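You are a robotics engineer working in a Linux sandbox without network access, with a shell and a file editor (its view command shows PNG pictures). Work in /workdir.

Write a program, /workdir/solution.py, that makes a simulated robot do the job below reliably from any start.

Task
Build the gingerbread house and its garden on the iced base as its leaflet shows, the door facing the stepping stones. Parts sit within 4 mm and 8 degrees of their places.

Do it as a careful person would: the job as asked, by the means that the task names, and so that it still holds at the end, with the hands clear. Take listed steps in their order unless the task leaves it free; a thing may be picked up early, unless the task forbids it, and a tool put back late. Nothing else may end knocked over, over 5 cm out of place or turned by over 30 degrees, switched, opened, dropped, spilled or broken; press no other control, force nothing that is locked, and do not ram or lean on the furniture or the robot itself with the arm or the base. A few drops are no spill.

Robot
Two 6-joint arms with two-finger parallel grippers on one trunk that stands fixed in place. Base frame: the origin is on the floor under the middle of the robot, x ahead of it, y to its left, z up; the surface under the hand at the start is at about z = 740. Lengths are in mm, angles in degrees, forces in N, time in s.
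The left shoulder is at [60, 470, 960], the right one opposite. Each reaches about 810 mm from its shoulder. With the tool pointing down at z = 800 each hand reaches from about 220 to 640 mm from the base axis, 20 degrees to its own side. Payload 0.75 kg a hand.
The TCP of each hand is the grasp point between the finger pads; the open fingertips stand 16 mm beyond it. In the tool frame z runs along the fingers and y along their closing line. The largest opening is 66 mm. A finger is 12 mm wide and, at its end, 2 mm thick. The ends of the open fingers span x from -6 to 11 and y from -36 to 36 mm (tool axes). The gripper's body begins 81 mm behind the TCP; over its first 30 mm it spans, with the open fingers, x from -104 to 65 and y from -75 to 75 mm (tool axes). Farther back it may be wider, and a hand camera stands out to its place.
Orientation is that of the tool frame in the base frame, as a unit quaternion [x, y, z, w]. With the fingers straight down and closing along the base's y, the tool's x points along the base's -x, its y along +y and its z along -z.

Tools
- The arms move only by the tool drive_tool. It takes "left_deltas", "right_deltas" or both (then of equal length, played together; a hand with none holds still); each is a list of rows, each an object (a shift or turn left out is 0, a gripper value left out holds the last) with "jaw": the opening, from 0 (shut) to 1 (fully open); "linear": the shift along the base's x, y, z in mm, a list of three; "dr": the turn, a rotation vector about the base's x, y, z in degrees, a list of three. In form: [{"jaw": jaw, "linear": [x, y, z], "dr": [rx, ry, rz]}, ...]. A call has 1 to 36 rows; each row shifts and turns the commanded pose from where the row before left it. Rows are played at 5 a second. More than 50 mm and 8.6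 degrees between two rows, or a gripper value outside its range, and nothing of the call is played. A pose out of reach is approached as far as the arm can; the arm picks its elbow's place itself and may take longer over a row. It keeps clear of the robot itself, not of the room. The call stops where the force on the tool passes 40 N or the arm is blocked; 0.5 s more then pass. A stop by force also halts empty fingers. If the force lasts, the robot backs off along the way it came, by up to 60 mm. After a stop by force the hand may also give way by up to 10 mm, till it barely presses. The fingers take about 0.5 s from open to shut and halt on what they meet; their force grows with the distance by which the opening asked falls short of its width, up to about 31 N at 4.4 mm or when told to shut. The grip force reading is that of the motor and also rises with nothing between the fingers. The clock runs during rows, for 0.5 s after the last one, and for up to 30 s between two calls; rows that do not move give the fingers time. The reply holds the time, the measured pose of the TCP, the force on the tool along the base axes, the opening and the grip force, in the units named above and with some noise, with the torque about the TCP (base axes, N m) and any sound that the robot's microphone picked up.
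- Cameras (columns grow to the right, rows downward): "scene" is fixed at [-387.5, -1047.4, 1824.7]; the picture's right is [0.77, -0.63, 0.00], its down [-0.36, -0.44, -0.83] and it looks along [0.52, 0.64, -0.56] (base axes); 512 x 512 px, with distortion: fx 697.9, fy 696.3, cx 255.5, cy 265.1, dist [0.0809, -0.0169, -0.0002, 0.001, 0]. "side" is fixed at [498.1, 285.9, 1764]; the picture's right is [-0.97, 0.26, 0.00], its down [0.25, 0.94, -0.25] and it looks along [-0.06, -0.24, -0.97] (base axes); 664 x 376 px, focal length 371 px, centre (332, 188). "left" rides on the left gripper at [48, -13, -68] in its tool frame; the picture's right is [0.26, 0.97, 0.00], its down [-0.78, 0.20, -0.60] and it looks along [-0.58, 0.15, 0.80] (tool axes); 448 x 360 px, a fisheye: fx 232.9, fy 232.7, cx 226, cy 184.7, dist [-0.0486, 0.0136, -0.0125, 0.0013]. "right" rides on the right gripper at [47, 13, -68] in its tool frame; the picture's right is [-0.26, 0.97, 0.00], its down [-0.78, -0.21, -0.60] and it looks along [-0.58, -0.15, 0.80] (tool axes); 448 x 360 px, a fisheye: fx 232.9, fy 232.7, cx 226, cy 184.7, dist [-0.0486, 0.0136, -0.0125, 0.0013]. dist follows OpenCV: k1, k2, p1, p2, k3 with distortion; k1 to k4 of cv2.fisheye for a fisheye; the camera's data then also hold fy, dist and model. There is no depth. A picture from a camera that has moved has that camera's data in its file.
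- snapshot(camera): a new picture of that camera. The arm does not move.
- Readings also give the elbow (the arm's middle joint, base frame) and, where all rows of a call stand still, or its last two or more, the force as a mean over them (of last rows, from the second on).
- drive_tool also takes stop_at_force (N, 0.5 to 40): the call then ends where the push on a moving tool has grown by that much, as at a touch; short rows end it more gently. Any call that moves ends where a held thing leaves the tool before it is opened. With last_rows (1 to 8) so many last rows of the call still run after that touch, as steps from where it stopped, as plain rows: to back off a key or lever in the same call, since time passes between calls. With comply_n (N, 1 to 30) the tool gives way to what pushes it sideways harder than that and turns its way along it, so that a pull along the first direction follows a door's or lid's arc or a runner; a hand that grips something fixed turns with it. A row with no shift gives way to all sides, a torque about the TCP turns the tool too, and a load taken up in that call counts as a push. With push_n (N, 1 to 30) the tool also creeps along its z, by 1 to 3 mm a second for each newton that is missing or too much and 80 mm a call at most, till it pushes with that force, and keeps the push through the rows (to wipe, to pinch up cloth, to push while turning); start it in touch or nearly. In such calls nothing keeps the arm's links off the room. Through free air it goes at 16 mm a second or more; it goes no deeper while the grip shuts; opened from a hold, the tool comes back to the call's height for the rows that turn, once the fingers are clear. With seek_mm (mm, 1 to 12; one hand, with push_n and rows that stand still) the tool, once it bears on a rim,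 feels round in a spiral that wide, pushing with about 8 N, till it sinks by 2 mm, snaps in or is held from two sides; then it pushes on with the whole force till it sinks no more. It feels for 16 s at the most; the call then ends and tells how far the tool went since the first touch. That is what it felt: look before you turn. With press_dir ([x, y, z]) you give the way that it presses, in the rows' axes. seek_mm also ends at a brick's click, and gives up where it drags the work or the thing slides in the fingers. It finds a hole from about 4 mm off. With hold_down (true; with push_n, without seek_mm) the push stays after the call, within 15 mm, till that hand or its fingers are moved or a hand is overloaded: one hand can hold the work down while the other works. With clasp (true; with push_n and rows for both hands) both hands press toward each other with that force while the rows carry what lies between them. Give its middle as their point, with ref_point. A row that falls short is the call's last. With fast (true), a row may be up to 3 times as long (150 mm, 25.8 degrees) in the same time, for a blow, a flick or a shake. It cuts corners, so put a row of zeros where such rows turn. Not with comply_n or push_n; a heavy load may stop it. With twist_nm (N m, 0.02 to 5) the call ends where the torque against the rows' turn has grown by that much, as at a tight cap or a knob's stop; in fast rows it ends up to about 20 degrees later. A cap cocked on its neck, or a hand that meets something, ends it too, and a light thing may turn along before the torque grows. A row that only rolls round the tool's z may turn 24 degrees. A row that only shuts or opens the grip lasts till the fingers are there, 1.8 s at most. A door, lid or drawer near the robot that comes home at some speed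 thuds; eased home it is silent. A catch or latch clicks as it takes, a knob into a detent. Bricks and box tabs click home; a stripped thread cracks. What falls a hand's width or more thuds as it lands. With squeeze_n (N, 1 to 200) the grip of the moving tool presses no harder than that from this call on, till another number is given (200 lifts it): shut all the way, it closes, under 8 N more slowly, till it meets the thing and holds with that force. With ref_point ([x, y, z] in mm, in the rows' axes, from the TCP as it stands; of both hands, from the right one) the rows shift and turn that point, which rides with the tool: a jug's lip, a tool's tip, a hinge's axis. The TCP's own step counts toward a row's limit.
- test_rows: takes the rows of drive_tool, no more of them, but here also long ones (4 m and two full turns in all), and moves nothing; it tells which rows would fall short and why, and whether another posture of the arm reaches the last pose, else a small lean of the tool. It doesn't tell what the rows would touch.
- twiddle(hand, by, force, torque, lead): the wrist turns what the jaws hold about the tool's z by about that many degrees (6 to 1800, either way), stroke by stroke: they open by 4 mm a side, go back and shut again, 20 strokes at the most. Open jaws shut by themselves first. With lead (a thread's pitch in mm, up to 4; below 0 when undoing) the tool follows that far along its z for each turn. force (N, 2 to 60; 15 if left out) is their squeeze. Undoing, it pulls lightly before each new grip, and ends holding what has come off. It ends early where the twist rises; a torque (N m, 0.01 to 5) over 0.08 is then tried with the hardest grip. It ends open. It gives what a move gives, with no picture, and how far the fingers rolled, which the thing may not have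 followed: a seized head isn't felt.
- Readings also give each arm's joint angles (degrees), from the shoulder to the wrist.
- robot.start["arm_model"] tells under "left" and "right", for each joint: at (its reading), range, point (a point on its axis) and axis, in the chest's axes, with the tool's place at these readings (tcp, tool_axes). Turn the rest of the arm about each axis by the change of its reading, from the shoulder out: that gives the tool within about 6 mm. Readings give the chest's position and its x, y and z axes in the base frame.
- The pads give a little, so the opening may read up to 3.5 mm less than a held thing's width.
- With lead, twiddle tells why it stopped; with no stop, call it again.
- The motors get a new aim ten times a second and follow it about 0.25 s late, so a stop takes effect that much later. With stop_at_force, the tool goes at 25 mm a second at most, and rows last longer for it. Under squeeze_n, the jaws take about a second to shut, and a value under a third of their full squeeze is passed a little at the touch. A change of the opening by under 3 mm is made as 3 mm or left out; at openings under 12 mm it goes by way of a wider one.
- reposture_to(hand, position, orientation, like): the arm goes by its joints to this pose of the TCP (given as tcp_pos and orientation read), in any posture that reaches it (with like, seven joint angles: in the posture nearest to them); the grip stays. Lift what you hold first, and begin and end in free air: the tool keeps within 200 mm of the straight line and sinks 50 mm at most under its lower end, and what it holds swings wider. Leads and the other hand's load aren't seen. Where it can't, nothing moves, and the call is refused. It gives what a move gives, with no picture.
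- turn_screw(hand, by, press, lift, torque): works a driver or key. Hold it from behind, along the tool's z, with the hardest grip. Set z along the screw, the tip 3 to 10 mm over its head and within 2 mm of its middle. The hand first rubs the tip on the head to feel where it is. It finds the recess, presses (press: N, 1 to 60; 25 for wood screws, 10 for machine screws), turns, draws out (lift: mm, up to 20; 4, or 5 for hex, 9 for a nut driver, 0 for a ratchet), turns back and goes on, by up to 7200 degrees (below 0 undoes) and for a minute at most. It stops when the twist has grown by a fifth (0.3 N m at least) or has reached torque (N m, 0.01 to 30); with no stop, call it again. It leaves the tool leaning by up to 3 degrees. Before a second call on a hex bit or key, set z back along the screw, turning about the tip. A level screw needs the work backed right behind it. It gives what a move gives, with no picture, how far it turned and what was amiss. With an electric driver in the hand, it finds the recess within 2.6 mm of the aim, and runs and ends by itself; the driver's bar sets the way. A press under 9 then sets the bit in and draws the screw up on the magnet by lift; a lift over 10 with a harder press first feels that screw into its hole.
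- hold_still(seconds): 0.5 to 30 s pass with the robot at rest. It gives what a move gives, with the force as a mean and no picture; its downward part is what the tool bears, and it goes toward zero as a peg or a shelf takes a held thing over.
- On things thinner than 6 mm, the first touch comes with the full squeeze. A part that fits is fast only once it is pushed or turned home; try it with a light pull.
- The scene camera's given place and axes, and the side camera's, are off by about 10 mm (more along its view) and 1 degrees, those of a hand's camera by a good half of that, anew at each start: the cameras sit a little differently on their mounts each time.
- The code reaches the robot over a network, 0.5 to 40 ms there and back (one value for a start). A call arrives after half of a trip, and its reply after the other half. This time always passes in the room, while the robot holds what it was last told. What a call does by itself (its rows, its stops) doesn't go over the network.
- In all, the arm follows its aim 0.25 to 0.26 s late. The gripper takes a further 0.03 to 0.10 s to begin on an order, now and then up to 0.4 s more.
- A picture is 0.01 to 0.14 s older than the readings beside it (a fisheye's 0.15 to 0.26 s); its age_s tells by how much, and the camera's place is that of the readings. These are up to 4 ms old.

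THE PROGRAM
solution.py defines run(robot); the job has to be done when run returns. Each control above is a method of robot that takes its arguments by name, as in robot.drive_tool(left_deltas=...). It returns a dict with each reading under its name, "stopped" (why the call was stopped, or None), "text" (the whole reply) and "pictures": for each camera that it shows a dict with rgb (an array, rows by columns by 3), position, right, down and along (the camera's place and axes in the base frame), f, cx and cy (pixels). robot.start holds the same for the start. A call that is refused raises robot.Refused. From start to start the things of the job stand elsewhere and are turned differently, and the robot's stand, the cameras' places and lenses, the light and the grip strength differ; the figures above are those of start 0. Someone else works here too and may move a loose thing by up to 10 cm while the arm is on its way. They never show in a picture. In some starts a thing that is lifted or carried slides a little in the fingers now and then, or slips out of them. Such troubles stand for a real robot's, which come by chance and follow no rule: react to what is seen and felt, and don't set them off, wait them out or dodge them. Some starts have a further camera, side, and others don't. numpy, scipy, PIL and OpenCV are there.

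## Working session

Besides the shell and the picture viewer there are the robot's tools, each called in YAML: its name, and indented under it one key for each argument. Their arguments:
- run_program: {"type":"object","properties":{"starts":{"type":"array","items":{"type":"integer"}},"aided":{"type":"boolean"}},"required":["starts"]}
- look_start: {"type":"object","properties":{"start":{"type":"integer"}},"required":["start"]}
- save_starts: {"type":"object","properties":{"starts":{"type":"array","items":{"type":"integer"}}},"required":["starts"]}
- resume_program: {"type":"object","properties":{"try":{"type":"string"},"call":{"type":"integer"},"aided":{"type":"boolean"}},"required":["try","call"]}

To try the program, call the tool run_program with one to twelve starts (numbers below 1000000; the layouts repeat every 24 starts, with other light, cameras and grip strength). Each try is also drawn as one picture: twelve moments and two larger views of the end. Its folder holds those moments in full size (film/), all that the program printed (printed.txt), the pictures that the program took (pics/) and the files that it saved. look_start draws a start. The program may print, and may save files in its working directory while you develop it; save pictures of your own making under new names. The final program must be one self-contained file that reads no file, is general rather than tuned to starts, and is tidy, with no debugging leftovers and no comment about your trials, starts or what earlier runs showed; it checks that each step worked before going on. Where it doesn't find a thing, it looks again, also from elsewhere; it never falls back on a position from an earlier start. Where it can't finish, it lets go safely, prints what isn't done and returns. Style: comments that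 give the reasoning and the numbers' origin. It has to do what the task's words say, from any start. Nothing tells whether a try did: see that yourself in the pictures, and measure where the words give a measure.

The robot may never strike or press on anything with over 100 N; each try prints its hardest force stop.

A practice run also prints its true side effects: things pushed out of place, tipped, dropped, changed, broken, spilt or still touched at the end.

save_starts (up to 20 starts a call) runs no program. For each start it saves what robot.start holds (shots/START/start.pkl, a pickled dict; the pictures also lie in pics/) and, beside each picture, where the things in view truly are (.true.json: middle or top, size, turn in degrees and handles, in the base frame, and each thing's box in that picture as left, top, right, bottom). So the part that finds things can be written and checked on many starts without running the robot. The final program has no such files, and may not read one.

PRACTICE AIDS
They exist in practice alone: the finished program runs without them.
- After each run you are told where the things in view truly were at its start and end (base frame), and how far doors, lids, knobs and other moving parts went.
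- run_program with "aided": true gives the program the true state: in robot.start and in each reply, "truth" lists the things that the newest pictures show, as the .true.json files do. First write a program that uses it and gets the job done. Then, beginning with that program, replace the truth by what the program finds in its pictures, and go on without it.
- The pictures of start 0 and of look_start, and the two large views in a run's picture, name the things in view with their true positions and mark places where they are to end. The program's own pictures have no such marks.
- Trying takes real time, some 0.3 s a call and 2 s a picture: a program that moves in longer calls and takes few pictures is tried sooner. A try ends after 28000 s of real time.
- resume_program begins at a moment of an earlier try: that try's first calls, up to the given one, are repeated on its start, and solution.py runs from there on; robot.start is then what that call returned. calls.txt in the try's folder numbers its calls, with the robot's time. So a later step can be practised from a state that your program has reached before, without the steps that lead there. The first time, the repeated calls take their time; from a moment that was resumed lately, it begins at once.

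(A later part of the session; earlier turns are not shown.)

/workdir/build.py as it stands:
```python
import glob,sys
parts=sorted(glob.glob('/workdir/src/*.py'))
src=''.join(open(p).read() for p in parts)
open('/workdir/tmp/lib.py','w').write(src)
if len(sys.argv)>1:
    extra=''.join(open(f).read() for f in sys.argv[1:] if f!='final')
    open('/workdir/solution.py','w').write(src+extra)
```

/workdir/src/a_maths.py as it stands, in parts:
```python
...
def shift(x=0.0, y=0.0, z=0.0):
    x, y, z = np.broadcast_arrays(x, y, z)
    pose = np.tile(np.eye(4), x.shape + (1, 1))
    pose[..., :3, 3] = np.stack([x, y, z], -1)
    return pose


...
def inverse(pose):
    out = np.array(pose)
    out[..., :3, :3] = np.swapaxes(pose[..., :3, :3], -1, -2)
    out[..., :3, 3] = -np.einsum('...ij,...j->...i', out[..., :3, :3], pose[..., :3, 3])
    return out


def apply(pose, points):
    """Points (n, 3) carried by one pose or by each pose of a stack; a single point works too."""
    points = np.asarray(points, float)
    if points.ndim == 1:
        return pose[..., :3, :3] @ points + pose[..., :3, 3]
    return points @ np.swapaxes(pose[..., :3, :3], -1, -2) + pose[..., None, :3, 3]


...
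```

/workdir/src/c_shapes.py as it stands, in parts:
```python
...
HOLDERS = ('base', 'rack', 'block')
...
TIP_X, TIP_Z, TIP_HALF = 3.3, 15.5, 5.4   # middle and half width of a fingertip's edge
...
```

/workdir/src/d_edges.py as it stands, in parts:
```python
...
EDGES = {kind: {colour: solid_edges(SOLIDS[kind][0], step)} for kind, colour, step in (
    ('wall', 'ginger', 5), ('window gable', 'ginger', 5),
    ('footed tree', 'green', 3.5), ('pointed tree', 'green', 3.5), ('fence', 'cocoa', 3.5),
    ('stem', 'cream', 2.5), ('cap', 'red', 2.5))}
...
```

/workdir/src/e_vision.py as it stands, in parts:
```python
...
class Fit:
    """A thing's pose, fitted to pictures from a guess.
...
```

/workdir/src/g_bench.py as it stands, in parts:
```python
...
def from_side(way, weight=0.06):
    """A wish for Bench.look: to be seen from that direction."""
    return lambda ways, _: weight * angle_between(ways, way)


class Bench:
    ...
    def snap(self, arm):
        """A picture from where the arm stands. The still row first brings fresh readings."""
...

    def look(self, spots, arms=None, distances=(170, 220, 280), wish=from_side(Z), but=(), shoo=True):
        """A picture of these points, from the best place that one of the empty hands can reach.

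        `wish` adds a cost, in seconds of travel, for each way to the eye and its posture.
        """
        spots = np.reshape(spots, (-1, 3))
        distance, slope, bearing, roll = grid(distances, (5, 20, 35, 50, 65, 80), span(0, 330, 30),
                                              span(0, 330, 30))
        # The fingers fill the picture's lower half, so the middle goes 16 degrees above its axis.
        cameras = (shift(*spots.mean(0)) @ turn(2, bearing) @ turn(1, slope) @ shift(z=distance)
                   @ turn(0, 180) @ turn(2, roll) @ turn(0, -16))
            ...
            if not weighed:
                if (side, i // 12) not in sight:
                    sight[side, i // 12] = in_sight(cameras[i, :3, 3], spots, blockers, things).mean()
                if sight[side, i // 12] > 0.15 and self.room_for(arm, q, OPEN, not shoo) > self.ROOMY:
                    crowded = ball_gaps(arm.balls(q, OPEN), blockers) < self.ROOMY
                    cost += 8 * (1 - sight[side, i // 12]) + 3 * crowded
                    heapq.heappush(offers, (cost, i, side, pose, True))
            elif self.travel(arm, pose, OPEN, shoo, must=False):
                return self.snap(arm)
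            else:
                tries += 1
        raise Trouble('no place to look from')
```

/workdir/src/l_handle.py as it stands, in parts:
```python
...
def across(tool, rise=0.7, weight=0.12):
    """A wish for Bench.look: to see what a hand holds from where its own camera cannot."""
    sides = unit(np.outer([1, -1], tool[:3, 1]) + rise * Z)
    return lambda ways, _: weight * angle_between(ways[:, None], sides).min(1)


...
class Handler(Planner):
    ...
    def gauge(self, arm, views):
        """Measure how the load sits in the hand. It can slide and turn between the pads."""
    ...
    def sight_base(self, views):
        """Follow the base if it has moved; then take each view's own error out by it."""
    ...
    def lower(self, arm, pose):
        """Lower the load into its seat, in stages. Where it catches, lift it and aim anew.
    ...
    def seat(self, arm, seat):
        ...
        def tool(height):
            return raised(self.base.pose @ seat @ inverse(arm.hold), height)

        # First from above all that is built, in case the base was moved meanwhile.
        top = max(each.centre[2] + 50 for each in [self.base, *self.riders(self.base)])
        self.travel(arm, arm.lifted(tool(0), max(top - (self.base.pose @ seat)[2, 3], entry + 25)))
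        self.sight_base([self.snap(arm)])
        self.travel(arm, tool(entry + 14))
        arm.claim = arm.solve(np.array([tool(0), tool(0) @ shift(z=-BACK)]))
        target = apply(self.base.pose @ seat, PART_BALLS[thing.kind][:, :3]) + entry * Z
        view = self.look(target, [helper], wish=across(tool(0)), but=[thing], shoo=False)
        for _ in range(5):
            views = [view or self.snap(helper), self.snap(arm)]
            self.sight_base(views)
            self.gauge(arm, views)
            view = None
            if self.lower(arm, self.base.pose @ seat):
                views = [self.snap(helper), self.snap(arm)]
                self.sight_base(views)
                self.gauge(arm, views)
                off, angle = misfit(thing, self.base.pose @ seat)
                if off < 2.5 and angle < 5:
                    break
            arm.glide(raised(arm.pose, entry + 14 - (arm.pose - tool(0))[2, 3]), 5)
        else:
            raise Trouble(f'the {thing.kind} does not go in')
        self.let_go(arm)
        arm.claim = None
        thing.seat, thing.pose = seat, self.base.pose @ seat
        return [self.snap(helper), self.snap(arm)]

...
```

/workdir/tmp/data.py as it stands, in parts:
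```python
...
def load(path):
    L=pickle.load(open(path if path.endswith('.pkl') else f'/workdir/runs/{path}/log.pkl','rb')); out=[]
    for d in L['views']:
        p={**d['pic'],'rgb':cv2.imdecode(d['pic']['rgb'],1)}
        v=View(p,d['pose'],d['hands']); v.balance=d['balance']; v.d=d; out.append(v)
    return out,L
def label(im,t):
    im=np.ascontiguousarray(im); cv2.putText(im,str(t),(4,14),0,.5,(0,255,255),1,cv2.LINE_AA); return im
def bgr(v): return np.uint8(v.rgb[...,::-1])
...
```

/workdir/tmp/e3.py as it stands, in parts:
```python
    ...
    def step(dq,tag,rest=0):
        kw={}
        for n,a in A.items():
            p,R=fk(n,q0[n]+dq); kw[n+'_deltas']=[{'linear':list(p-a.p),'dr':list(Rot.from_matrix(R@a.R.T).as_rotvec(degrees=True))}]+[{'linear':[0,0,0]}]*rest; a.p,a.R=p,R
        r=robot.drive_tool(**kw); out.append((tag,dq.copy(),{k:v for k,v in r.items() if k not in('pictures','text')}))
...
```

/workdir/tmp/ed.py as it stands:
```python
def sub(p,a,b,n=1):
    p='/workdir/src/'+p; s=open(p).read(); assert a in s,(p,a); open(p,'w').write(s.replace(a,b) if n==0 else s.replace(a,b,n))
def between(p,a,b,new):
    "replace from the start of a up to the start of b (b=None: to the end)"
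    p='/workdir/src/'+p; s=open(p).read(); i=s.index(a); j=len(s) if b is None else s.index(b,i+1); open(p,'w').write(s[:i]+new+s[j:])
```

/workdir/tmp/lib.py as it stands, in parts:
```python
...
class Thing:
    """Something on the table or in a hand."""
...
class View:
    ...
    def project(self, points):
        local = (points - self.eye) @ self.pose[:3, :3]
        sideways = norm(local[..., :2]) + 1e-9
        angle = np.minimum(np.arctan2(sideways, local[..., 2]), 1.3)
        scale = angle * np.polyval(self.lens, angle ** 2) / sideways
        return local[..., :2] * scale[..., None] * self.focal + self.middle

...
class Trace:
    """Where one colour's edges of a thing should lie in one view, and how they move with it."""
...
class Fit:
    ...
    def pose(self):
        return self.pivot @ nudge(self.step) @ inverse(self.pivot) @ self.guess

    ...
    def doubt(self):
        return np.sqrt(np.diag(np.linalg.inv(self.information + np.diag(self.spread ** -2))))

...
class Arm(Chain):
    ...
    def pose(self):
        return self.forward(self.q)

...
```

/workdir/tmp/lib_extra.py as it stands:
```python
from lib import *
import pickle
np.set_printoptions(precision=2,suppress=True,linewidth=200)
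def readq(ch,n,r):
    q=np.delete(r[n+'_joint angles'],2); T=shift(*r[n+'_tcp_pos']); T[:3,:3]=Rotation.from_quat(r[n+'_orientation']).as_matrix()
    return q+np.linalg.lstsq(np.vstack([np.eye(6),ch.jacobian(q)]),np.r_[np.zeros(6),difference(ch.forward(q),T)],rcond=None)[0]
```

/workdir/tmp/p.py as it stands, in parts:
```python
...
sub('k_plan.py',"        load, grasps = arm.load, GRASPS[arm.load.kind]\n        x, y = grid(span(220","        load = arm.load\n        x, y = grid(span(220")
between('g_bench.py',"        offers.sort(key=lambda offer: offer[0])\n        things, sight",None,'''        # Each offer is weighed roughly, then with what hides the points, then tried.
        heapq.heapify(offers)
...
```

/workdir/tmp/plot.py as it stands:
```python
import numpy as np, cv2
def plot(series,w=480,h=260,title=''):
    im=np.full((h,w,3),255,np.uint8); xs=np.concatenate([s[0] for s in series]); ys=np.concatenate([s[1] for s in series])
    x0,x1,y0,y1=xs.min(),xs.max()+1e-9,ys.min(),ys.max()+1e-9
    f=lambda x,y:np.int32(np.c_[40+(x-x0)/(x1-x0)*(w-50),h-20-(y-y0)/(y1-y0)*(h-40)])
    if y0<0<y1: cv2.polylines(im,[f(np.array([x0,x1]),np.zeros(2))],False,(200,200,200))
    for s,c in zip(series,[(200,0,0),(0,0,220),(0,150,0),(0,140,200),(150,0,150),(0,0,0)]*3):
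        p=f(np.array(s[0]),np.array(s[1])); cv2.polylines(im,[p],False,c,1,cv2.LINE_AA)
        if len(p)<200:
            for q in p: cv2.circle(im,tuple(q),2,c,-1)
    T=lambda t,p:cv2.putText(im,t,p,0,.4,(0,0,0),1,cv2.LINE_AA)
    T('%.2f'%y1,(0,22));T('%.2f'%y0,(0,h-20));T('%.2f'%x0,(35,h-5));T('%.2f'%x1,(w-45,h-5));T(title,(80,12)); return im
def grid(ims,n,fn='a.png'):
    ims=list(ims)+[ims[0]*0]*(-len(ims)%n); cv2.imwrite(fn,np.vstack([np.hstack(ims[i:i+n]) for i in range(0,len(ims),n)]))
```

```bash
cd /workdir/tmp; cat > p1.py <<'EOF'
from ed import *
sub('l_handle.py','''        view = self.look(target, [helper], wish=across(tool(0)), but=[thing], shoo=False)
        for _ in range(5):
            views = [view or self.snap(helper), self.snap(arm)]
            self.sight_base(views)
            self.gauge(arm, views)
            view = None
            if self.lower(arm, self.base.pose @ seat):
                views = [self.snap(helper), self.snap(arm)]
''','''        watchers = [arm]
        with contextlib.suppress(Trouble):
            self.post(target, [helper], wish=across(tool(0)), but=[thing], shoo=False)
            watchers.append(helper)
        for _ in range(5):
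            views = [self.snap(each) for each in watchers]
            self.sight_base(views)
            self.gauge(arm, views)
            if self.lower(arm, self.base.pose @ seat):
                views = [self.snap(each) for each in watchers]
''')
sub('l_handle.py',"        return [self.snap(helper), self.snap(arm)]","        return [self.snap(each) for each in watchers]")
sub('g_bench.py','''    def look(self, spots, arms=None, distances=(170, 220, 280), wish=from_side(Z), but=(), shoo=True):
        """A picture of these points, from the best place that one of the empty hands can reach.
''','''    def look(self, *args, **options):
        return self.snap(self.post(*args, **options))

    def post(self, spots, arms=None, distances=(170, 220, 280), wish=from_side(Z), but=(), shoo=True):
        """Send an empty hand to the best place from which its camera sees these points.
''')
sub('g_bench.py','''                return self.snap(arm)
            else:''','''                return arm
            else:''')
sub('g_bench.py','''A wish for Bench.look''','''A wish for Bench.post''')
sub('l_handle.py','''A wish for Bench.look''','''A wish for Bench.post''')
EOF
python3 p1.py; cd ..; python3 build.py tmp/dbg.py tmp/e16.py
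```

```text
(no output)
```

run_program:
  starts: [13,14,17,20]
  aided: true

```text
start 13: the program ran to its end; ended at 215 s after 132 calls; force stops 0; side effects: house pop2 broken; picture: runs/022_start13/film.png
truly, at the start (base frame, mm): iced base middle [527.0, -49.0, 749.0], turned -179.0 degrees; side wall middle [532.0, 215.0, 775.0], turned -103.0 degrees; footed tree half middle [462.0, 277.0, 779.0], turned -103.0 degrees; pointed tree half middle [442.0, 189.0, 782.0], turned -103.0 degrees; side wall middle [572.0, 206.0, 775.0], turned -103.0 degrees; footed tree half middle [482.0, 180.0, 779.0], turned -103.0 degrees; pointed tree half middle [502.0, 268.0, 782.0], turned -103.0 degrees; door gable middle [652.0, 187.0, 791.0], turned -103.0 degrees; window gable middle [612.0, 196.0, 791.0], turned -103.0 degrees; chocolate fence middle [427.0, 306.0, 764.0], turned -103.0 degrees; chocolate fence middle [412.0, 242.0, 764.0], turned -103.0 degrees; chocolate fence middle [397.0, 177.0, 764.0], turned -103.0 degrees; lollipop middle [307.0, -306.0, 747.0], turned 15.0 degrees; roof panel middle [545.0, -286.0, 755.0], turned -16.0 degrees; lollipop middle [348.0, -72.0, 747.0], turned -28.0 degrees; roof panel middle [661.0, -316.0, 755.0], turned 4.0 degrees
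truly, at the end (base frame, mm): iced base middle [527.0, -49.0, 749.0], turned -179.0 degrees; side wall middle [393.0, 211.0, 775.0], turned -101.0 degrees; footed tree half middle [312.0, 273.0, 779.0], turned -101.0 degrees; pointed tree half middle [305.0, 182.0, 782.0], turned -101.0 degrees; side wall middle [429.0, 203.0, 775.0], turned -101.0 degrees; footed tree half middle [335.0, 176.0, 779.0], turned -101.0 degrees; pointed tree half middle [363.0, 263.0, 782.0], turned -101.0 degrees; door gable middle [502.0, 189.0, 791.0], turned -101.0 degrees; window gable middle [462.0, 197.0, 790.0], turned -101.0 degrees; chocolate fence middle [281.0, 300.0, 764.0], turned -102.0 degrees; chocolate fence middle [268.0, 236.0, 764.0], turned -101.0 degrees; chocolate fence middle [255.0, 171.0, 764.0], turned -101.0 degrees; lollipop middle [307.0, -306.0, 747.0], turned 15.0 degrees; roof panel middle [545.0, -286.0, 755.0], turned -16.0 degrees; lollipop middle [348.0, -72.0, 747.0], turned -28.0 degrees; roof panel middle [661.0, -316.0, 755.0], turned 4.0 degrees

start 14: the program ran to its end; ended at 216 s after 134 calls; force stops 0; side effects: house roof1 broken; house stalk broken; house stalk is still touched; picture: runs/022_start14/film.png
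truly, at the start (base frame, mm): iced base middle [538.0, 37.0, 749.0], turned -93.0 degrees; side wall middle [492.0, 326.0, 775.0], turned -77.0 degrees; footed tree half middle [402.0, 351.0, 779.0], turned -77.0 degrees; pointed tree half middle [423.0, 263.0, 782.0], turned -77.0 degrees; side wall middle [532.0, 335.0, 775.0], turned -77.0 degrees; footed tree half middle [463.0, 272.0, 779.0], turned -77.0 degrees; pointed tree half middle [442.0, 360.0, 782.0], turned -77.0 degrees; door gable middle [612.0, 354.0, 791.0], turned -77.0 degrees; window gable middle [572.0, 345.0, 791.0], turned -77.0 degrees; chocolate fence middle [358.0, 361.0, 764.0], turned -77.0 degrees; chocolate fence middle [373.0, 297.0, 764.0], turned -77.0 degrees; chocolate fence middle [388.0, 233.0, 764.0], turned -77.0 degrees; lollipop middle [369.0, -248.0, 747.0], turned 159.0 degrees; roof panel middle [251.0, -91.0, 755.0], turned -173.0 degrees; lollipop middle [545.0, -181.0, 747.0], turned 95.0 degrees; roof panel middle [683.0, -274.0, 755.0], turned -152.0 degrees
truly, at the end (base frame, mm): iced base middle [538.0, 37.0, 749.0], turned -93.0 degrees; side wall middle [492.0, 326.0, 775.0], turned -77.0 degrees; footed tree half middle [402.0, 351.0, 779.0], turned -77.0 degrees; pointed tree half middle [423.0, 263.0, 782.0], turned -77.0 degrees; side wall middle [532.0, 335.0, 775.0], turned -77.0 degrees; footed tree half middle [463.0, 272.0, 779.0], turned -77.0 degrees; pointed tree half middle [442.0, 360.0, 782.0], turned -77.0 degrees; door gable middle [612.0, 354.0, 791.0], turned -77.0 degrees; window gable middle [572.0, 345.0, 791.0], turned -77.0 degrees; chocolate fence middle [358.0, 361.0, 764.0], turned -77.0 degrees; chocolate fence middle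 [373.0, 297.0, 764.0], turned -77.0 degrees; chocolate fence middle [388.0, 233.0, 764.0], turned -77.0 degrees; lollipop middle [369.0, -248.0, 747.0], turned 159.0 degrees; roof panel middle [267.0, -209.0, 755.0], turned 57.0 degrees; lollipop middle [545.0, -181.0, 747.0], turned 95.0 degrees; roof panel middle [683.0, -274.0, 755.0], turned -152.0 degrees

start 17: the program ran to its end; ended at 771 s after 484 calls; force stops 0; side effects: house roof1 is still touched; picture: runs/022_start17/film.png
truly, at the start (base frame, mm): iced base middle [537.0, 42.0, 749.0], turned -89.0 degrees; side wall middle [507.0, 317.0, 775.0], turned -88.0 degrees; footed tree half middle [423.0, 358.0, 779.0], turned -88.0 degrees; pointed tree half middle [427.0, 268.0, 782.0], turned -88.0 degrees; side wall middle [548.0, 318.0, 775.0], turned -88.0 degrees; footed tree half middle [468.0, 270.0, 779.0], turned -88.0 degrees; pointed tree half middle [464.0, 360.0, 782.0], turned -88.0 degrees; door gable middle [630.0, 322.0, 791.0], turned -88.0 degrees; window gable middle [589.0, 320.0, 791.0], turned -88.0 degrees; chocolate fence middle [382.0, 377.0, 764.0], turned -88.0 degrees; chocolate fence middle [384.0, 311.0, 764.0], turned -88.0 degrees; chocolate fence middle [387.0, 245.0, 764.0], turned -88.0 degrees; lollipop middle [345.0, -9.0, 747.0], turned 55.0 degrees; roof panel middle [549.0, -207.0, 755.0], turned 18.0 degrees; lollipop middle [674.0, -70.0, 747.0], turned 19.0 degrees; roof panel middle [658.0, -200.0, 755.0], turned 0.0 degrees
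truly, at the end (base frame, mm): iced base middle [359.0, 56.0, 749.0], turned -92.0 degrees; side wall middle [385.0, 138.0, 787.0], turned 180.0 degrees; footed tree half middle [423.0, 358.0, 779.0], turned -88.0 degrees; pointed tree half middle [427.0, 268.0, 782.0], turned -88.0 degrees; side wall middle [377.0, 55.0, 794.0], turned 1.0 degrees; footed tree half middle [468.0, 270.0, 779.0], turned -88.0 degrees; pointed tree half middle [464.0, 360.0, 782.0], turned -88.0 degrees; door gable middle [337.0, 98.0, 807.0], turned -96.0 degrees; window gable middle [415.0, 101.0, 821.0], turned -97.0 degrees; chocolate fence middle [381.0, 377.0, 764.0], turned -88.0 degrees; chocolate fence middle [384.0, 311.0, 764.0], turned -88.0 degrees; chocolate fence middle [387.0, 245.0, 764.0], turned -88.0 degrees; lollipop middle [260.0, -161.0, 747.0], turned 117.0 degrees; roof panel middle [412.0, 22.0, 843.0], turned 14.0 degrees; lollipop middle [674.0, -70.0, 747.0], turned 19.0 degrees; roof panel middle [549.0, -112.0, 755.0], turned 3.0 degrees

start 20: the program ran to its end; ended at 450 s after 278 calls; force stops 0; side effects: house wall2 is still touched; picture: runs/022_start20/film.png
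truly, at the start (base frame, mm): iced base middle [538.0, -41.0, 749.0], turned -3.0 degrees; side wall middle [509.0, 231.0, 775.0], turned -87.0 degrees; footed tree half middle [424.0, 272.0, 779.0], turned -87.0 degrees; pointed tree half middle [429.0, 182.0, 782.0], turned -87.0 degrees; side wall middle [550.0, 233.0, 775.0], turned -87.0 degrees; footed tree half middle [470.0, 184.0, 779.0], turned -87.0 degrees; pointed tree half middle [465.0, 274.0, 782.0], turned -87.0 degrees; door gable middle [631.0, 238.0, 791.0], turned -87.0 degrees; window gable middle [591.0, 236.0, 791.0], turned -87.0 degrees; chocolate fence middle [382.0, 290.0, 764.0], turned -87.0 degrees; chocolate fence middle [386.0, 225.0, 764.0], turned -87.0 degrees; chocolate fence middle [389.0, 159.0, 764.0], turned -87.0 degrees; lollipop middle [445.0, -438.0, 747.0], turned -68.0 degrees; roof panel middle [528.0, -313.0, 755.0], turned -9.0 degrees; lollipop middle [482.0, -183.0, 747.0], turned 65.0 degrees; roof panel middle [638.0, -279.0, 755.0], turned -7.0 degrees
truly, at the end (base frame, mm): iced base middle [364.0, -3.0, 749.0], turned -2.0 degrees; side wall middle [289.0, 28.0, 779.0], turned -92.0 degrees; footed tree half middle [424.0, 272.0, 779.0], turned -87.0 degrees; pointed tree half middle [429.0, 182.0, 782.0], turned -87.0 degrees; side wall middle [364.0, 28.0, 791.0], turned -93.0 degrees; footed tree half middle [470.0, 184.0, 779.0], turned -87.0 degrees; pointed tree half middle [465.0, 274.0, 782.0], turned -87.0 degrees; door gable middle [631.0, 238.0, 791.0], turned -87.0 degrees; window gable middle [590.0, 236.0, 791.0], turned -87.0 degrees; chocolate fence middle [382.0, 290.0, 764.0], turned -87.0 degrees; chocolate fence middle [386.0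, 224.0, 764.0], turned -87.0 degrees; chocolate fence middle [389.0, 159.0, 764.0], turned -87.0 degrees; lollipop middle [445.0, -438.0, 747.0], turned -68.0 degrees; roof panel middle [528.0, -313.0, 755.0], turned -9.0 degrees; lollipop middle [482.0, -183.0, 747.0], turned 65.0 degrees; roof panel middle [638.0, -279.0, 755.0], turned -7.0 degrees
```

```bash
cd /workdir/runs; for k in 13 14; do echo == $k; cut -c1-220 022_start$k/note.txt | grep -v '^  File\|^    ' | tail -22; done; cat 022_start13/printed.txt | head; ls 022_start13
```

```text
== 13
[ 107  120  23] confirm roof [ 664.86 -315.74  759.09] 0.7 0.91
[ 113  125  24] confirm roof [ 548.38 -285.07  759.39] 0.61 0.87
[ 120  132  25] confirm candy stick [ 427.27 -277.46  763.63] 0.59 0.82
[ 128  138  26] confirm lollipop [ 310.61 -305.98  753.1 ] 0.68 0.85
[ 138  146  27] confirm lollipop [352.3  -70.15 746.84] 0.63 0.8
[ 143  151  28] confirm cap [ 376.36 -341.72  766.92] 0.56 0.83
[ 149  157  29] confirm stem [ 642.59 -191.53  763.66] 0.62 0.53
[ 149  157  29] surveyed ['base [531. -47. 749.]', 'leaflet [851. -62. 875.]', 'rack [536. 216. 746.]', 'block [ 399. -276.  750.]', 'wall [576. 207. 775.]', 'window gable [616. 197. 791.]', 'wall [536. 216. 775.]', 'foo
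[ 183  182  30] drag rack [392. 213. 746.] [-140.    0.   -0.]
[ 197  190  32] find_holder rack [392. 214. 746.] 168
[ 202  195  33] inspect lollipop [351. -72. 748.]m0.97 n66 step [-0.2 -0.3 -1.2  3.8  0.1 -0.3]
[ 208  201  34] pregrasp m1.00 n73 step [-0.5  0.4  0.3 -1.1  0.8 -0.3]
[ 219  214  34] pick TROUBLE the lollipop was missed
[ 219  214  34] Traceback (most recent call last):
<run_path>.Trouble: the lollipop was missed

[ 220  215  35] end; waited 173 cpu 36 calls 132
== 14
[ 103  117  23] confirm roof [ 694.09 -270.22  756.77] 0.83 0.87
[ 111  124  24] confirm roof [257.37 -93.21 758.27] 0.73 0.95
[ 118  131  25] confirm candy stick [ 498.19 -226.94  762.58] 0.83 0.88
[ 126  137  26] confirm lollipop [ 553.05 -179.23  745.95] 0.82 0.91
[ 134  144  27] confirm lollipop [ 377.6  -248.93  748.01] 0.75 0.82
[ 139  148  28] confirm cap [ 460.87 -300.5   767.35] 0.85 0.94
[ 145  153  29] confirm stem [393.56 -84.29 763.71] 0.66 0.66
[ 145  153  29] surveyed ['base [543.  40. 749.]', 'leaflet [826.  84. 875.]', 'rack [496. 327. 747.]', 'block [ 471. -230.  749.]', 'footed tree [467. 274. 778.]', 'window gable [576. 347. 791.]', 'wall [536. 338. 775.]
[ 150  158  30] inspect roof [257. -94. 755.]m0.93 n209 step [-0.3  0.  -0.5 -1.4  0.8  0. ]
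[ 153  162  31] pregrasp m0.90 n173 step [-1.2  0.4  1.1  0.3  0.2 -0.2]
[ 160  172  31] closed 15.2 [ 0.2  0.9 -0.8 -0.1 -0.1  0. ]
[ 163  174  31] pick roof [255. -98. 775.] right tilt 1 gap 14.4 slack 40
[ 170  180  32] gauge m0.43 n120 step [  0.2  -2.   11.3  -0.9 -14.9   4. ] doubt [0.2 0.2 0.2 0.4 0.7 0.2]
[ 179  191  32] put_down [ 280. -210.  740.]
[ 184  196  33] inspect stem [394. -85. 765.]m0.60 n72 step [-0.3 -0.7  0.1  0.8  2.5  0.3]
[ 187  200  34] pregrasp m0.62 n65 step [ 0.   0.5 -0.4 -0.5 -2.  -0.4]
[ 198  213  34] closed 11.5 [ 0.1 -0.1  0.4  0.   0.1 -0.1]
[ 201  216  34] pick TROUBLE the right hand has lost its load
[ 201  216  34] Traceback (most recent call last):
<run_path>.Trouble: the right hand has lost its load

[ 202  216  35] end; waited 157 cpu 37 calls 134
calls.txt
film
film.png
log.pkl
note.txt
pics
printed.txt
solution.py
```

```bash
cd /workdir/runs; cut -c1-200 022_start20/note.txt | grep -v 'confirm\|^  File' | head -100
```

```text
[ 148  154  29] surveyed ['base [537. -42. 749.]', 'leaflet [842. -58. 875.]', 'rack [507. 231. 747.]', 'block [ 371. -302.  750.]', 'window gable [590. 236. 792.]', 'footed tree [469. 183. 778.]', 'w
[ 173  179  30] drag base [359.   1. 749.] [-180.   40.   -0.]
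[ 210  228  36] find_holder base [363.  -3. 750.] -2
[ 211  228  36] ===== wall
[ 214  232  37] inspect wall [508. 231. 775.]m0.60 n72 step [-0.1 -0.1  0.1 -0.1 -0.3 -0.1]
[ 218  236  38] pregrasp m0.67 n64 step [-1.2  0.5  0.2 -0.2  0.2  0.2]
[ 227  248  38] closed 5.2 [-0.9 -0.4 -0.5 -0.  -0.1  0. ]
[ 230  250  38] pick wall [505. 230. 792.] left tilt 10 gap 4.9 slack 32
[ 243  262  39] sight_base m0.94 n184 [ 0.   0.8 -0. ] | m0.94 n184 [ 0.  -0.  -0.1]
[ 254  271  41] sight_base m0.90 n319 [ 0.1 -0.8 -0.5] | m0.95 n120 [-0.4  1.  -0.2] | m0.99 n199 [ 0.3 -0.1 -0.1]
[ 254  271  41] gauge m0.82 n153 step [ 0.7 -0.6 -1.3  0.2  0.6 -0.3] doubt [0.1 0.1 0.1 0.1 0.1 0.1]
[ 254  271  41] lower wall left tilt 10 slack 37
[ 256  274  41]     aim [-0.  0. 13.] at [-0.7 -0.6 14.1 -0.2 -0.  -0. ]
[ 258  276  41]     aim [0.4 0.4 3.5] at [-0.   0.7  3.9  0.1 -0.2 -0.1]
[ 260  278  41]     aim [ 0.4  0.4 -2.5] at [-0.6  0.5 -0.1  0.1  0.1  0. ]
[ 263  279  43] sight_base m0.83 n298 [ 0.2 -0.  -0.6] | m0.80 n126 [-0.7  1.  -0.2] | m0.98 n183 [ 0.2 -0.  -0.4]
[ 263  279  43] gauge m0.74 n106 step [ 0.2  0.3  0.4  0.8  0.9 -0.3] doubt [0.1 0.1 0.2 0.3 0.2 0.1]
[ 270  286  45] sight_base m0.86 n343 [-0.2  0.1 -0.4] | m0.87 n158 [-0.3  0.9 -0.2] | m0.98 n185 [ 0.2 -0.  -0.1]
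[ 270  286  45] SEATED m0.86 n137 step [-0.5  0.  -0.8  0.3  0.   0.4]
[ 270  286  45] ===== wall
[ 274  290  46] inspect wall [549. 232. 775.]m0.60 n75 step [-0.8  0.5  0.4  0.1  0.1 -0.4]
[ 281  300  47] pregrasp m0.67 n71 step [ 0.  -0.6  0.3 -0.5 -0.1 -0.1]
[ 289  310  47] closed 4.7 [-0.1  0.6 -0.2 -0.1  0.2  0.1]
[ 293  312  47] pick wall [547. 233. 792.] left tilt 10 gap 4.7 slack 26
[ 303  322  48] sight_base m1.00 n190 [-0.2 -0.3 -0.1] | m1.00 n190 [-0.  -0.  -0.3]
[ 316  332  50] sight_base m0.99 n384 [ 0.3 -0.2 -0.4] | m0.98 n159 [-0.1 -0.  -0.3] | m1.00 n225 [ 0.1  0.  -0.4]
[ 316  332  50] gauge m0.50 n157 step [ 0.5 -1.2 -1.7 -0.4  0.4 -0.2] doubt [0.1 0.1 0.1 0.1 0.2 0.1]
[ 316  332  50] lower wall left tilt 10 slack 29
[ 318  334  50]     aim [-0.  0. 13.] at [-0.1 -1.1 14.4 -0.1  0.4  0.2]
[ 321  336  50]     aim [0.2 0.6 3.3] at [ 0.5 -0.7  8.6 -0.1  0.2  0.2]
[ 323  338  50]     aim [ 0.1  1.  11.9] at [ 1.7  1.2 10.1  0.3 -0.4  0.1]
[ 326  340  50]     aim [0.3 1.3 2.9] at [ 0.6  0.5  8.1  0.  -0.   0. ]
[ 328  342  50]     aim [-0.1  0.9 11.3] at [ 2.2  0.8  8.5  0.2 -0.4  0. ]
[ 331  344  50]     aim [-0.7  0.8  2.3] at [ 0.4 -0.4  7.6 -0.  -0.   0.1]
[ 333  345  50]     aim [-0.6  1.1 10.8] at [ 1.   0.8  7.7  0.1 -0.3 -0. ]
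[ 336  347  50]     aim [-0.   0.6  1.8] at [-0.9  0.7  4.9 -0.   0.1 -0.3]
[ 338  349  50]     aim [-0.   0.6 -2.7] at [-1.  -0.1  2.1 -0.2  0.2 -0.3]
[ 342  351  52] sight_base m0.99 n328 [ 0.1  0.2 -0.4] | m0.98 n122 [-0.   0.1 -0.2] | m0.99 n207 [ 0.2 -0.  -0.4]
[ 342  351  52] gauge m0.46 n120 step [ 0.2 -0.1 -0.7 -0.1 -0.6 -0.3] doubt [0.1 0.1 0.2 0.3 0.2 0.1]
[ 347  355  54] sight_base m0.96 n372 [-0.1  0.  -0.4] | m0.98 n148 [-0.1  0.3 -0.3] | m0.99 n224 [ 0.2 -0.1 -0.4]
[ 347  355  54] gauge m0.50 n159 step [ 0.2 -0.9 -2.3  2.2 -1.3  0.6] doubt [0.1 0.1 0.1 0.1 0.2 0.1]
[ 347  355  54] lower wall left tilt 9 slack 28
[ 350  357  54]     aim [-0.  0. 13.] at [-1.4  0.5 15.7  0.   0.3 -0.2]
[ 353  359  54]     aim [ 0.8 -0.3  2.6] at [-1.3 -0.6 11.6 -0.2  0.5 -0.1]
[ 356  361  54]     aim [ 1.6  0.1 14.2] at [ 1.9  1.5 12.6  0.4 -0.4  0.1]
[ 359  363  54]     aim [1.9 0.4 5.2] at [-0.1 -1.5 11.6 -0.3  0.2  0.4]
[ 361  364  54]     aim [ 1.9  1.1 14.2] at [ 2.2  1.5 12.4  0.4 -0.4  0.1]
[ 364  366  54]     aim [1.3 1.1 5.2] at [ 0.2 -0.6 11.7  0.  -0.   0.3]
[ 366  368  54]     aim [ 1.5  1.4 14.3] at [ 2.   1.  12.3  0.3 -0.5  0.1]
[ 369  370  54]     aim [2.1 0.9 5.3] at [ 0.1 -0.5 11.4 -0.1  0.1 -0. ]
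[ 372  372  54]     aim [ 1.8  1.5 14. ] at [ 2.4  1.7 12.2  0.5 -0.5  0.3]
[ 375  374  54]     aim [1.6 2.4 5. ] at [ 0.7  0.2 11.7 -0.1 -0.1  0.1]
[ 377  375  54]     aim [ 1.4  1.8 14.3] at [ 2.   1.9 12.3  0.3 -0.5  0. ]
[ 383  379  56] sight_base m0.98 n373 [-0.1 -0.2 -0.4] | m0.97 n151 [-0.1 -0.1 -0.5] | m0.99 n224 [ 0.2  0.  -0.3]
[ 383  379  56] gauge m0.35 n158 step [ 0.1 -0.8 -2.1  2.   1.  -0.1] doubt [0.1 0.1 0.2 0.3 0.2 0.2]
[ 383  379  56] lower wall left tilt 11 slack 28
[ 385  381  56]     aim [ 0.  0. 13.] at [-0.9 -0.1 15.7 -0.1  0.3  0.1]
[ 388  383  56]     aim [0.6 0.1 2.6] at [-2.6 -1.6 11.3 -0.4  0.8  0.3]
[ 391  385  56]     aim [ 2.3  1.1 13.9] at [ 1.2  1.1 12.4  0.2 -0.2  0.3]
[ 394  387  56]     aim [2.6 1.4 4.9] at [ 0.1 -0.8 11.5 -0.2  0.2 -0.1]
[ 396  389  56]     aim [ 2.5  1.7 14.1] at [ 2.6  1.9 12.3  0.5 -0.5  0.4]
[ 399  391  56]     aim [1.8 1.6 5.1] at [ 0.3 -0.3 11.7 -0.1  0.   0.3]
[ 402  392  56]     aim [ 2.   1.8 14.2] at [ 2.3  1.9 12.3  0.5 -0.5 -0.2]
[ 404  394  56]     aim [2.6 1.4 5.2] at [ 1.4  0.4 11.6  0.1 -0.2 -0.1]
[ 406  396  56]     aim [ 1.6  1.4 14.1] at [ 2.9  2.  12.2  0.6 -0.6  0.3]
[ 409  398  56]     aim [1.4 2.3 5.1] at [ 0.2  0.4 11.2  0.1  0.1  0.2]
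[ 411  399  56]     aim [ 1.4  1.6 13.8] at [ 1.9  1.8 12.5  0.5 -0.5 -0.1]
[ 416  403  58] sight_base m0.99 n375 [-0.   0.1 -0.3] | m0.98 n152 [-0.1  0.1 -0.2] | m0.99 n224 [ 0.2 -0.  -0.2]
[ 416  403  58] gauge m0.41 n158 step [ 0.2 -1.  -2.5  2.8  0.5 -0. ] doubt [0.1 0.1 0.1 0.1 0.2 0.2]
[ 416  403  58] lower wall left tilt 11 slack 28
[ 418  405  58]     aim [-0. -0. 13.] at [-1.4  1.3 16.5 -0.1  0.2 -0.1]
[ 421  408  58]     aim [ 0.8 -0.6  2.2] at [-3.1 -1.8 13.3 -0.4  1.   0.2]
[ 424  410  58]     aim [ 2.8  0.5 15.5] at [ 1.9  1.5 14.6  0.4 -0.3 -0.1]
[ 427  412  58]     aim [3.1 0.8 6.5] at [ 1.4 -0.3 13.6 -0.  -0.  -0. ]
[ 429  413  58]     aim [ 2.2  0.8 15.8] at [ 2.9  0.5 14.3  0.2 -0.5  0.1]
[ 432  416  58]     aim [1.6 0.8 6.8] at [-0.1 -1.6 13.4 -0.1  0.2  0.2]
[ 434  417  58]     aim [ 2.   1.7 15.6] at [ 2.   0.8 14.3  0.4 -0.4  0.3]
[ 437  419  58]     aim [2.7 1.2 6.6] at [ 1.4 -0.4 13.3  0.1 -0.1  0.1]
[ 439  421  58]     aim [ 1.6  1.6 15.4] at [ 2.1  1.9 14.6  0.4 -0.6 -0. ]
[ 442  423  58]     aim [1.4 2.5 6.4] at [-0.1  0.3 13.4 -0.1  0.   0.1]
[ 445  424  58]     aim [ 1.5  1.9 15.6] at [ 1.7  2.2 14.   0.4 -0.5 -0. ]
[ 450  428  60] sight_base m0.99 n362 [ 0.1 -0.1 -0.4] | m0.99 n137 [-0.1 -0.  -0.4] | m0.99 n224 [ 0.2  0.  -0.3]
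[ 450  428  60] gauge m0.30 n159 step [ 0.5 -0.8 -2.6  2.   1.6 -0.7] doubt [0.1 0.2 0.2 0.3 0.3 0.3]
[ 450  428  60] lower wall left tilt 11 slack 27
[ 452  430  60]     aim [-0.  0. 13.] at [-1.3  0.2 15.  -0.1  0.3 -0.1]
[ 455  432  60]     aim [ 0.7 -0.1  3. ] at [-2.  -0.7 13.1 -0.2  0.7  0.1]
[ 457  434  60]     aim [ 2.   0.4 16. ] at [ 1.9  1.8 14.2  0.5 -0.3  0.2]
[ 460  436  60]     aim [2.3 0.7 7. ] at [ 0.3 -0.5 13.  -0.   0.2  0.1]
[ 462  437  60]     aim [ 2.1  0.8 15.9] at [ 2.5  0.8 14.5  0.3 -0.4  0.1]
[ 465  439  60]     aim [1.5 0.7 6.9] at [ 1.1 -0.3 13.3  0.1 -0.2  0.3]
[ 468  441  60]     aim [ 1.2  0.9 16.2] at [ 2.4  1.5 13.7  0.5 -0.5 -0.1]
[ 470  443  60]     aim [1.8 0.4 7.2] at [ 0.2 -1.4 13.2 -0.1  0.1  0.2]
[ 473  444  60]     aim [ 1.5  1.4 16.1] at [ 3.   1.2 13.5  0.4 -0.5 -0. ]
[ 475  446  60]     aim [1.3 2.3 7.1] at [ 1.7  0.2 13.   0.1 -0.1  0.2]
[ 477  448  60]     aim [ 0.5  1.8 15.9] at [ 1.3  2.3 15.1  0.3 -0.6 -0.2]
[ 479  450  60] Traceback (most recent call last):
    say('=====',kind); v=b.build_in(kind,seat)
                         ~~~~~~~~~~^^^^^^^^^^^
    return self.seat(arm, seat)
           ~~~~~~~~~^^^^^^^^^^^
```

```bash
cd /workdir/tmp; cat vt1.py | head -40; cat > sv.py <<'EOF'
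"sv.py RUN_startK i j k ... : views with the believed things drawn in"
from data import *
import sys
def overlay(v,k=2,kinds=None,things=None):
    im=cv2.resize(bgr(v),None,fx=k,fy=k,interpolation=cv2.INTER_CUBIC)
    T=things or [Thing(a,p) for a,p,_,_ in v.d['things']]
    for t in T:
        if t.kind=='leaflet' or (kinds and t.kind not in kinds): continue
        for c in EDGES[t.kind]:
            tr=Trace(v,c,t,t.pose,[o for o in T if o is not t])
            for p in tr.pixels: cv2.circle(im,(int((p[0]+.5)*k*16-8),int((p[1]+.5)*k*16-8)),16,(255,0,0) if t.kind in HOLDERS else (0,255,0),-1,cv2.LINE_AA,4)
    return im
def crop(v,im,P,k,r):
    p=(v.project(np.array([P],float))[0]+.5)*k; return cv2.getRectSubPix(im,(2*r,2*r),(float(p[0]),float(p[1])))
def sheet(ims,cols,path='/workdir/tmp/a.png'):
    while len(ims)%cols: ims.append(ims[0]*0)
    cv2.imwrite(path,np.vstack([np.hstack(ims[i:i+cols]) for i in range(0,len(ims),cols)]))
if __name__=='__main__':
    V,L=load(sys.argv[1]); a=sys.argv[2:]; z=0
    if a[0].startswith('z'): z=float(a.pop(0)[1:])
    ims=[]
    for i in map(int,a):
        v=V[i]
        if z:
            im=overlay(v,z); held=[Thing(a,p) for a,p,_,h in v.d['things'] if h]
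            P=held[0].centre if held else apply(v.pose@inverse(v.d['mount']),[0,0,45])
            im=crop(v,im,P,z,240)
        else: im=overlay(v,1.5)
        ims.append(label(im,'%d %s'%(i,v.d['arm'])))
    sheet(ims,min(len(ims),3 if z else 2))
EOF
python3 sv.py 022_start20 46 47 48 49
```

```text
from lib_extra import *
import time, json
from plot import grid as tile
def draw(view,things,others=(),k=1,hands=False):
    im=cv2.resize(np.uint8(view.rgb[...,::-1]),None,fx=k,fy=k,interpolation=cv2.INTER_CUBIC)
    if hands:
        for b in view.hands:
            p=view.project(b[None,:3])[0]; r=233*np.arcsin(min(1,b[3]/norm(b[:3]-view.eye))); cv2.circle(im,tuple(np.int32((p+.5)*k)),int(r*k),(255,120,0),1)
    for t in things:
        for c in EDGES[t.kind]:
            tr=Trace(view,c,t,t.pose,[o for o in others if o is not t])
            if not len(tr.pixels): continue
            off,sure=tr.offsets(1.5)
            for p,o,s in zip(tr.pixels,off,sure): cv2.circle(im,tuple(np.int32(((p+.5)*k-.5)*8)),4*k,(0,255,0) if s>.3 and abs(o)<1 else (255,0,255),-1,cv2.LINE_AA,3)
    return im
def campose(p):
    C=shift(*p['position']); C[:3,:3]=Rotation.from_matrix(np.array([p['right'],p['down'],p['along']]).T).as_matrix(); return C
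if __name__=='__main__':
    log=pickle.load(open('../runs/005_start9/log.pkl','rb')); ims=[]
    for l in log[::6]:
        n=l['hand']; ch=Chain(n); T=ch.forward(readq(ch,n,l['read'])); B=hand_balls(l['read'][n+'_finger_gap'])[:2*len(FINGER)]
        v=View(l['pic'],campose(l['pic']),np.c_[apply(T,B[:,:3]),B[:,3]])
        t0=time.time(); P=sweep('base',flat(0,0,0),[v],count=1); t1=time.time()
        f=Fit('base',P[0],[v],[8,8,12,4,4,2]); t2=time.time()
        print(n,P[0][:2,3],round(yaw_of(P[0])),f.step,f.count,round(f.match,2),f.doubt,round(t1-t0,2),round(t2-t1,2))
        ims.append(draw(v,[Thing('base',f.pose)],hands=len(ims)%4==0))
    tile(ims,4)
```

View /workdir/tmp/a.png

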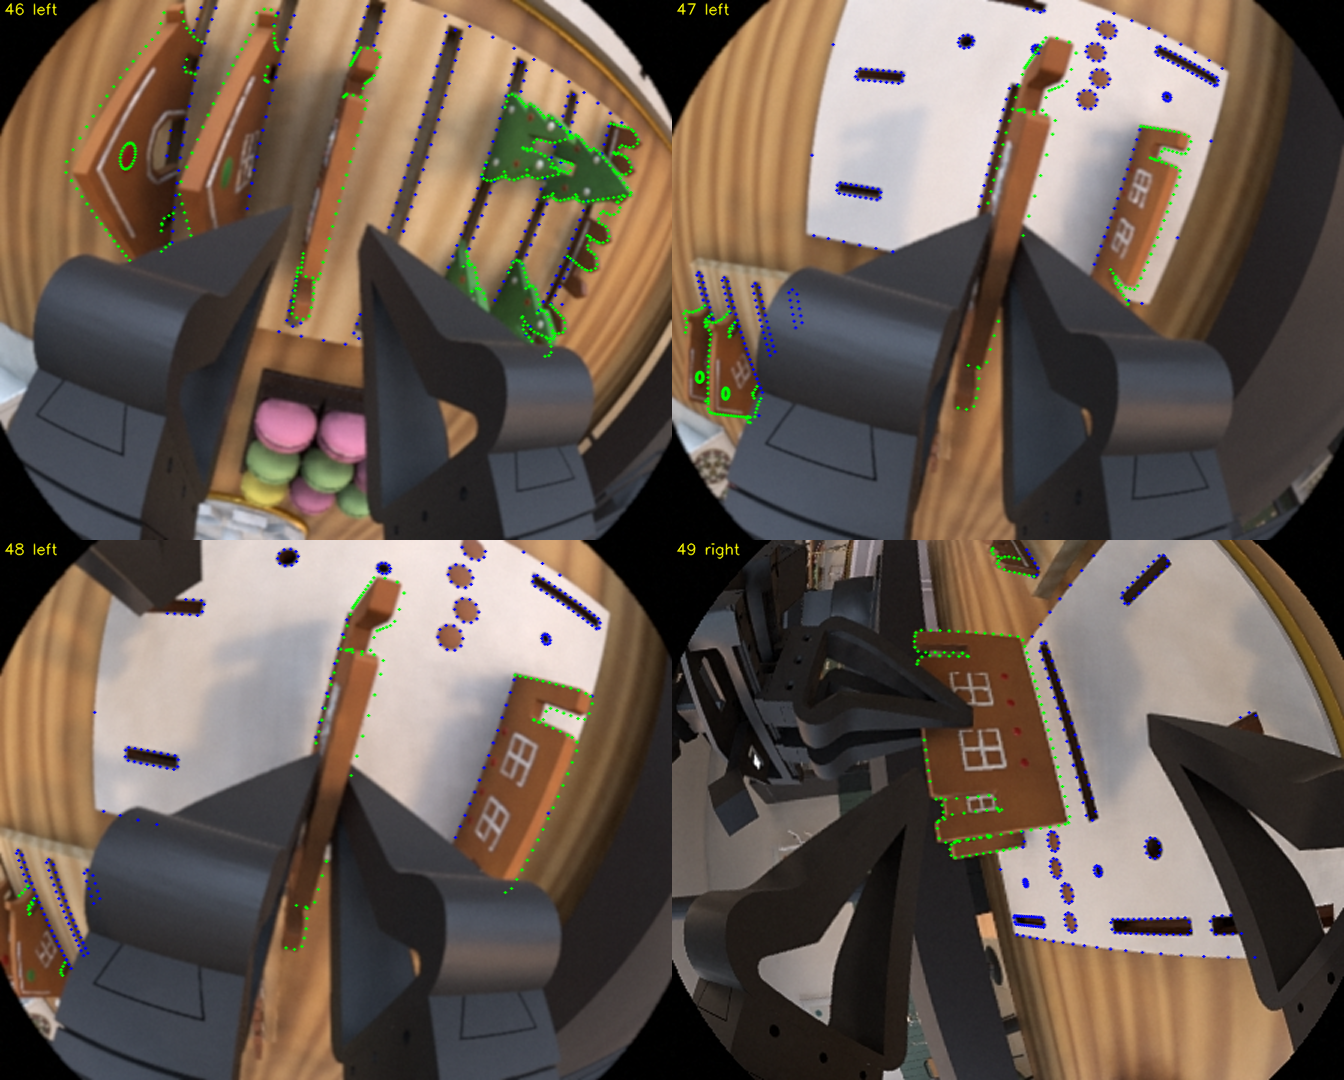

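```bash
cd /workdir/tmp; python3 sv.py 022_start20 z3 50 52 54 51 53 55
```

```text
(no output)
```

View /workdir/tmp/a.png

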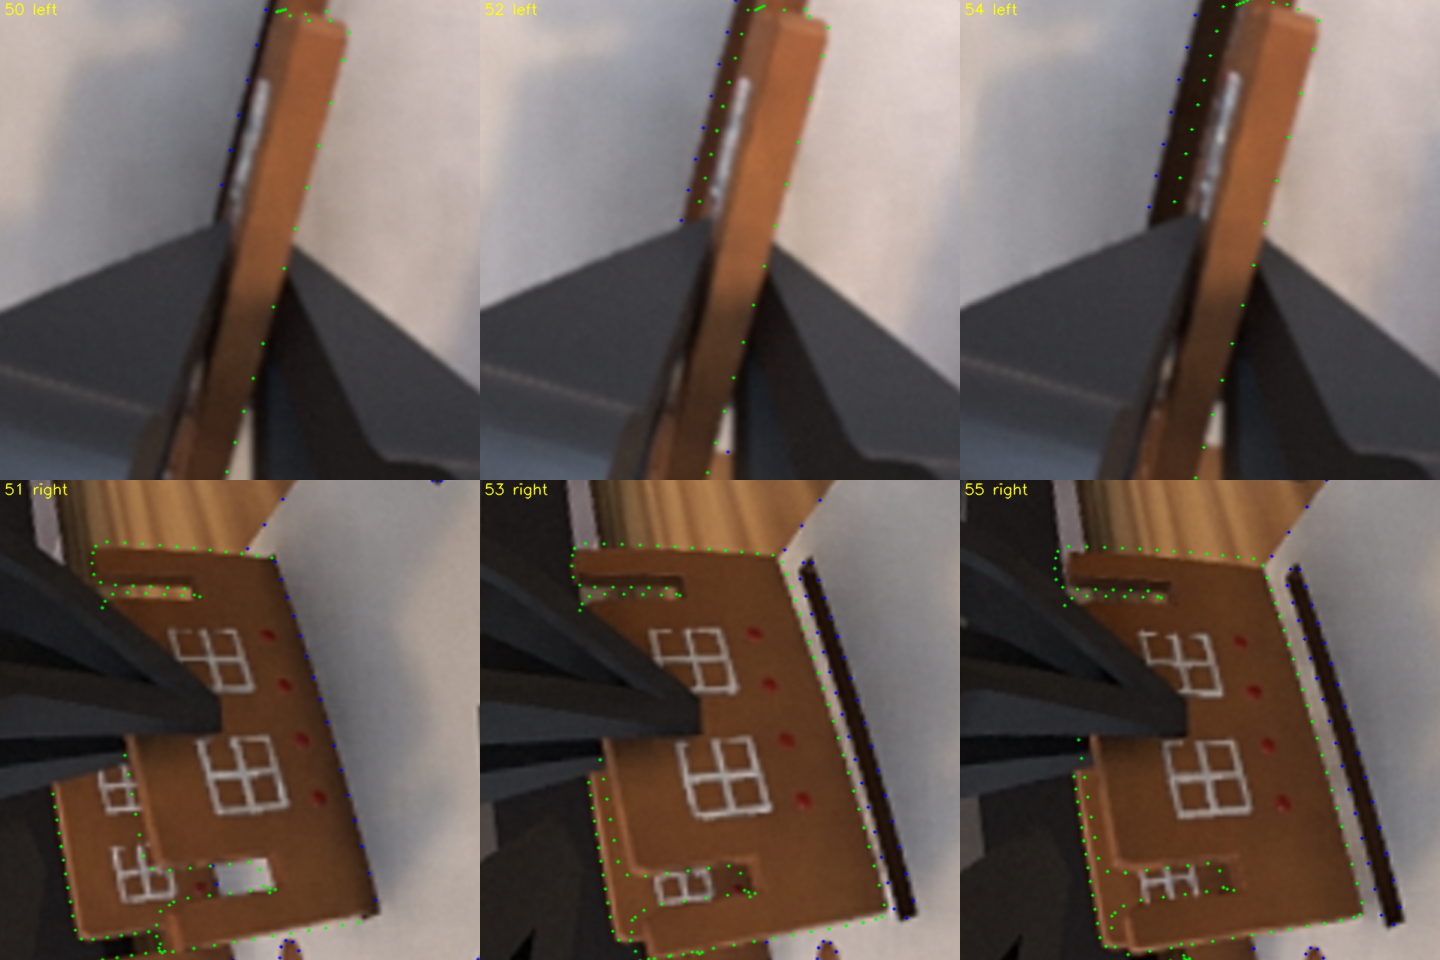

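```bash
cd /workdir/tmp; cat > g1.py <<'EOF'
from sv import *
V,L=load(sys.argv[1]); ims=[]
for pair in sys.argv[2:]:
    vs=[V[int(i)] for i in pair.split(',')]; d=vs[-1].d; T=[Thing(a,p) for a,p,_,_ in d['things']]; held=[t for t,x in zip(T,d['things']) if x[3]][0]; base=T[0]; O=[t for t in T if t is not held]
    for v in vs:
        f=Fit('base',base.pose,[v],[.7,.7,.7,.15,.15,.15],T[1:]); v.pose=base.pose@inverse(f.pose)@v.pose
    tool=vs[0].d['pose']@inverse(vs[0].d['mount'])
    f=Fit(held.kind,held.pose,vs,[3,3,3,5,5,4],O,tool@shift(TIP_X,0,8))
    H=inverse(tool)@f.pose
    print(pair,'m%.2f n%d'%(f.match,f.count),f.step.round(1),'doubt',f.doubt.round(1),'| normal in tool',np.degrees(H[:3,1]*np.sign(H[1,1])).round(1)[[0,2]],'y at tip',apply(inverse(H),[TIP_X,0,8])[1].round(1),'in base',(inverse(base.pose)@f.pose)[:3,3].round(1))
    held.pose=f.pose
    for v in vs[-1:]: ims.append(label(crop(v,overlay(v,3,things=T),held.centre,3,240),pair))
sheet(ims,3)
EOF
python3 g1.py 022_start20 39,40 41,42 48,49 50,51 52,53 54,55 58,59
```

```text
39,40 m0.81 n152 [ 1.5 -0.7 -1.6  0.2  0.5 -0.2] doubt [0.1 0.1 0.1 0.1 0.1 0.1] | normal in tool [0.2 0.2] y at tip -0.7 in base [-78.3  29.3  33.8]
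41,42 m0.72 n110 [ 0.2  0.   0.4  0.9  0.9 -0.3] doubt [0.1 0.1 0.2 0.3 0.2 0.1] | normal in tool [0.6 1. ] y at tip -0.6 in base [-78.1  28.2   8.5]
48,49 m0.55 n157 [ 0.4 -0.9 -1.9 -0.4  0.8 -0.3] doubt [0.1 0.1 0.1 0.1 0.2 0.1] | normal in tool [ 0.3 -0.4] y at tip 0.9 in base [ 8.1 27.  35.5]
50,51 m0.47 n120 [ 0.4  0.1 -0.6 -0.1 -0.7 -0.3] doubt [0.1 0.1 0.2 0.3 0.3 0.1] | normal in tool [ 0.5 -0.5] y at tip 1.1 in base [ 7.  27.3 11.8]
52,53 m0.50 n159 [ 0.2 -1.  -2.3  2.3 -1.3  0.6] doubt [0.1 0.1 0.1 0.1 0.2 0.1] | normal in tool [-0.1  1.8] y at tip 2.3 in base [ 7.8 29.8 28.1]
54,55 m0.55 n158 [-1.1  1.5  2.4 -4.  -0.1 -0.6] doubt [0.1 0.1 0.1 0.1 0.2 0.1] | normal in tool [ 0.6 -2.3] y at tip 0.8 in base [-1.3 32.1 23.8]
58,59 m0.56 n158 [-1.1  3.   4.3 -6.8  0.  -0.6] doubt [0.1 0.1 0.1 0.1 0.2 0.1] | normal in tool [ 0.6 -2.2] y at tip 0.6 in base [-5.2 31.7 21.7]
```

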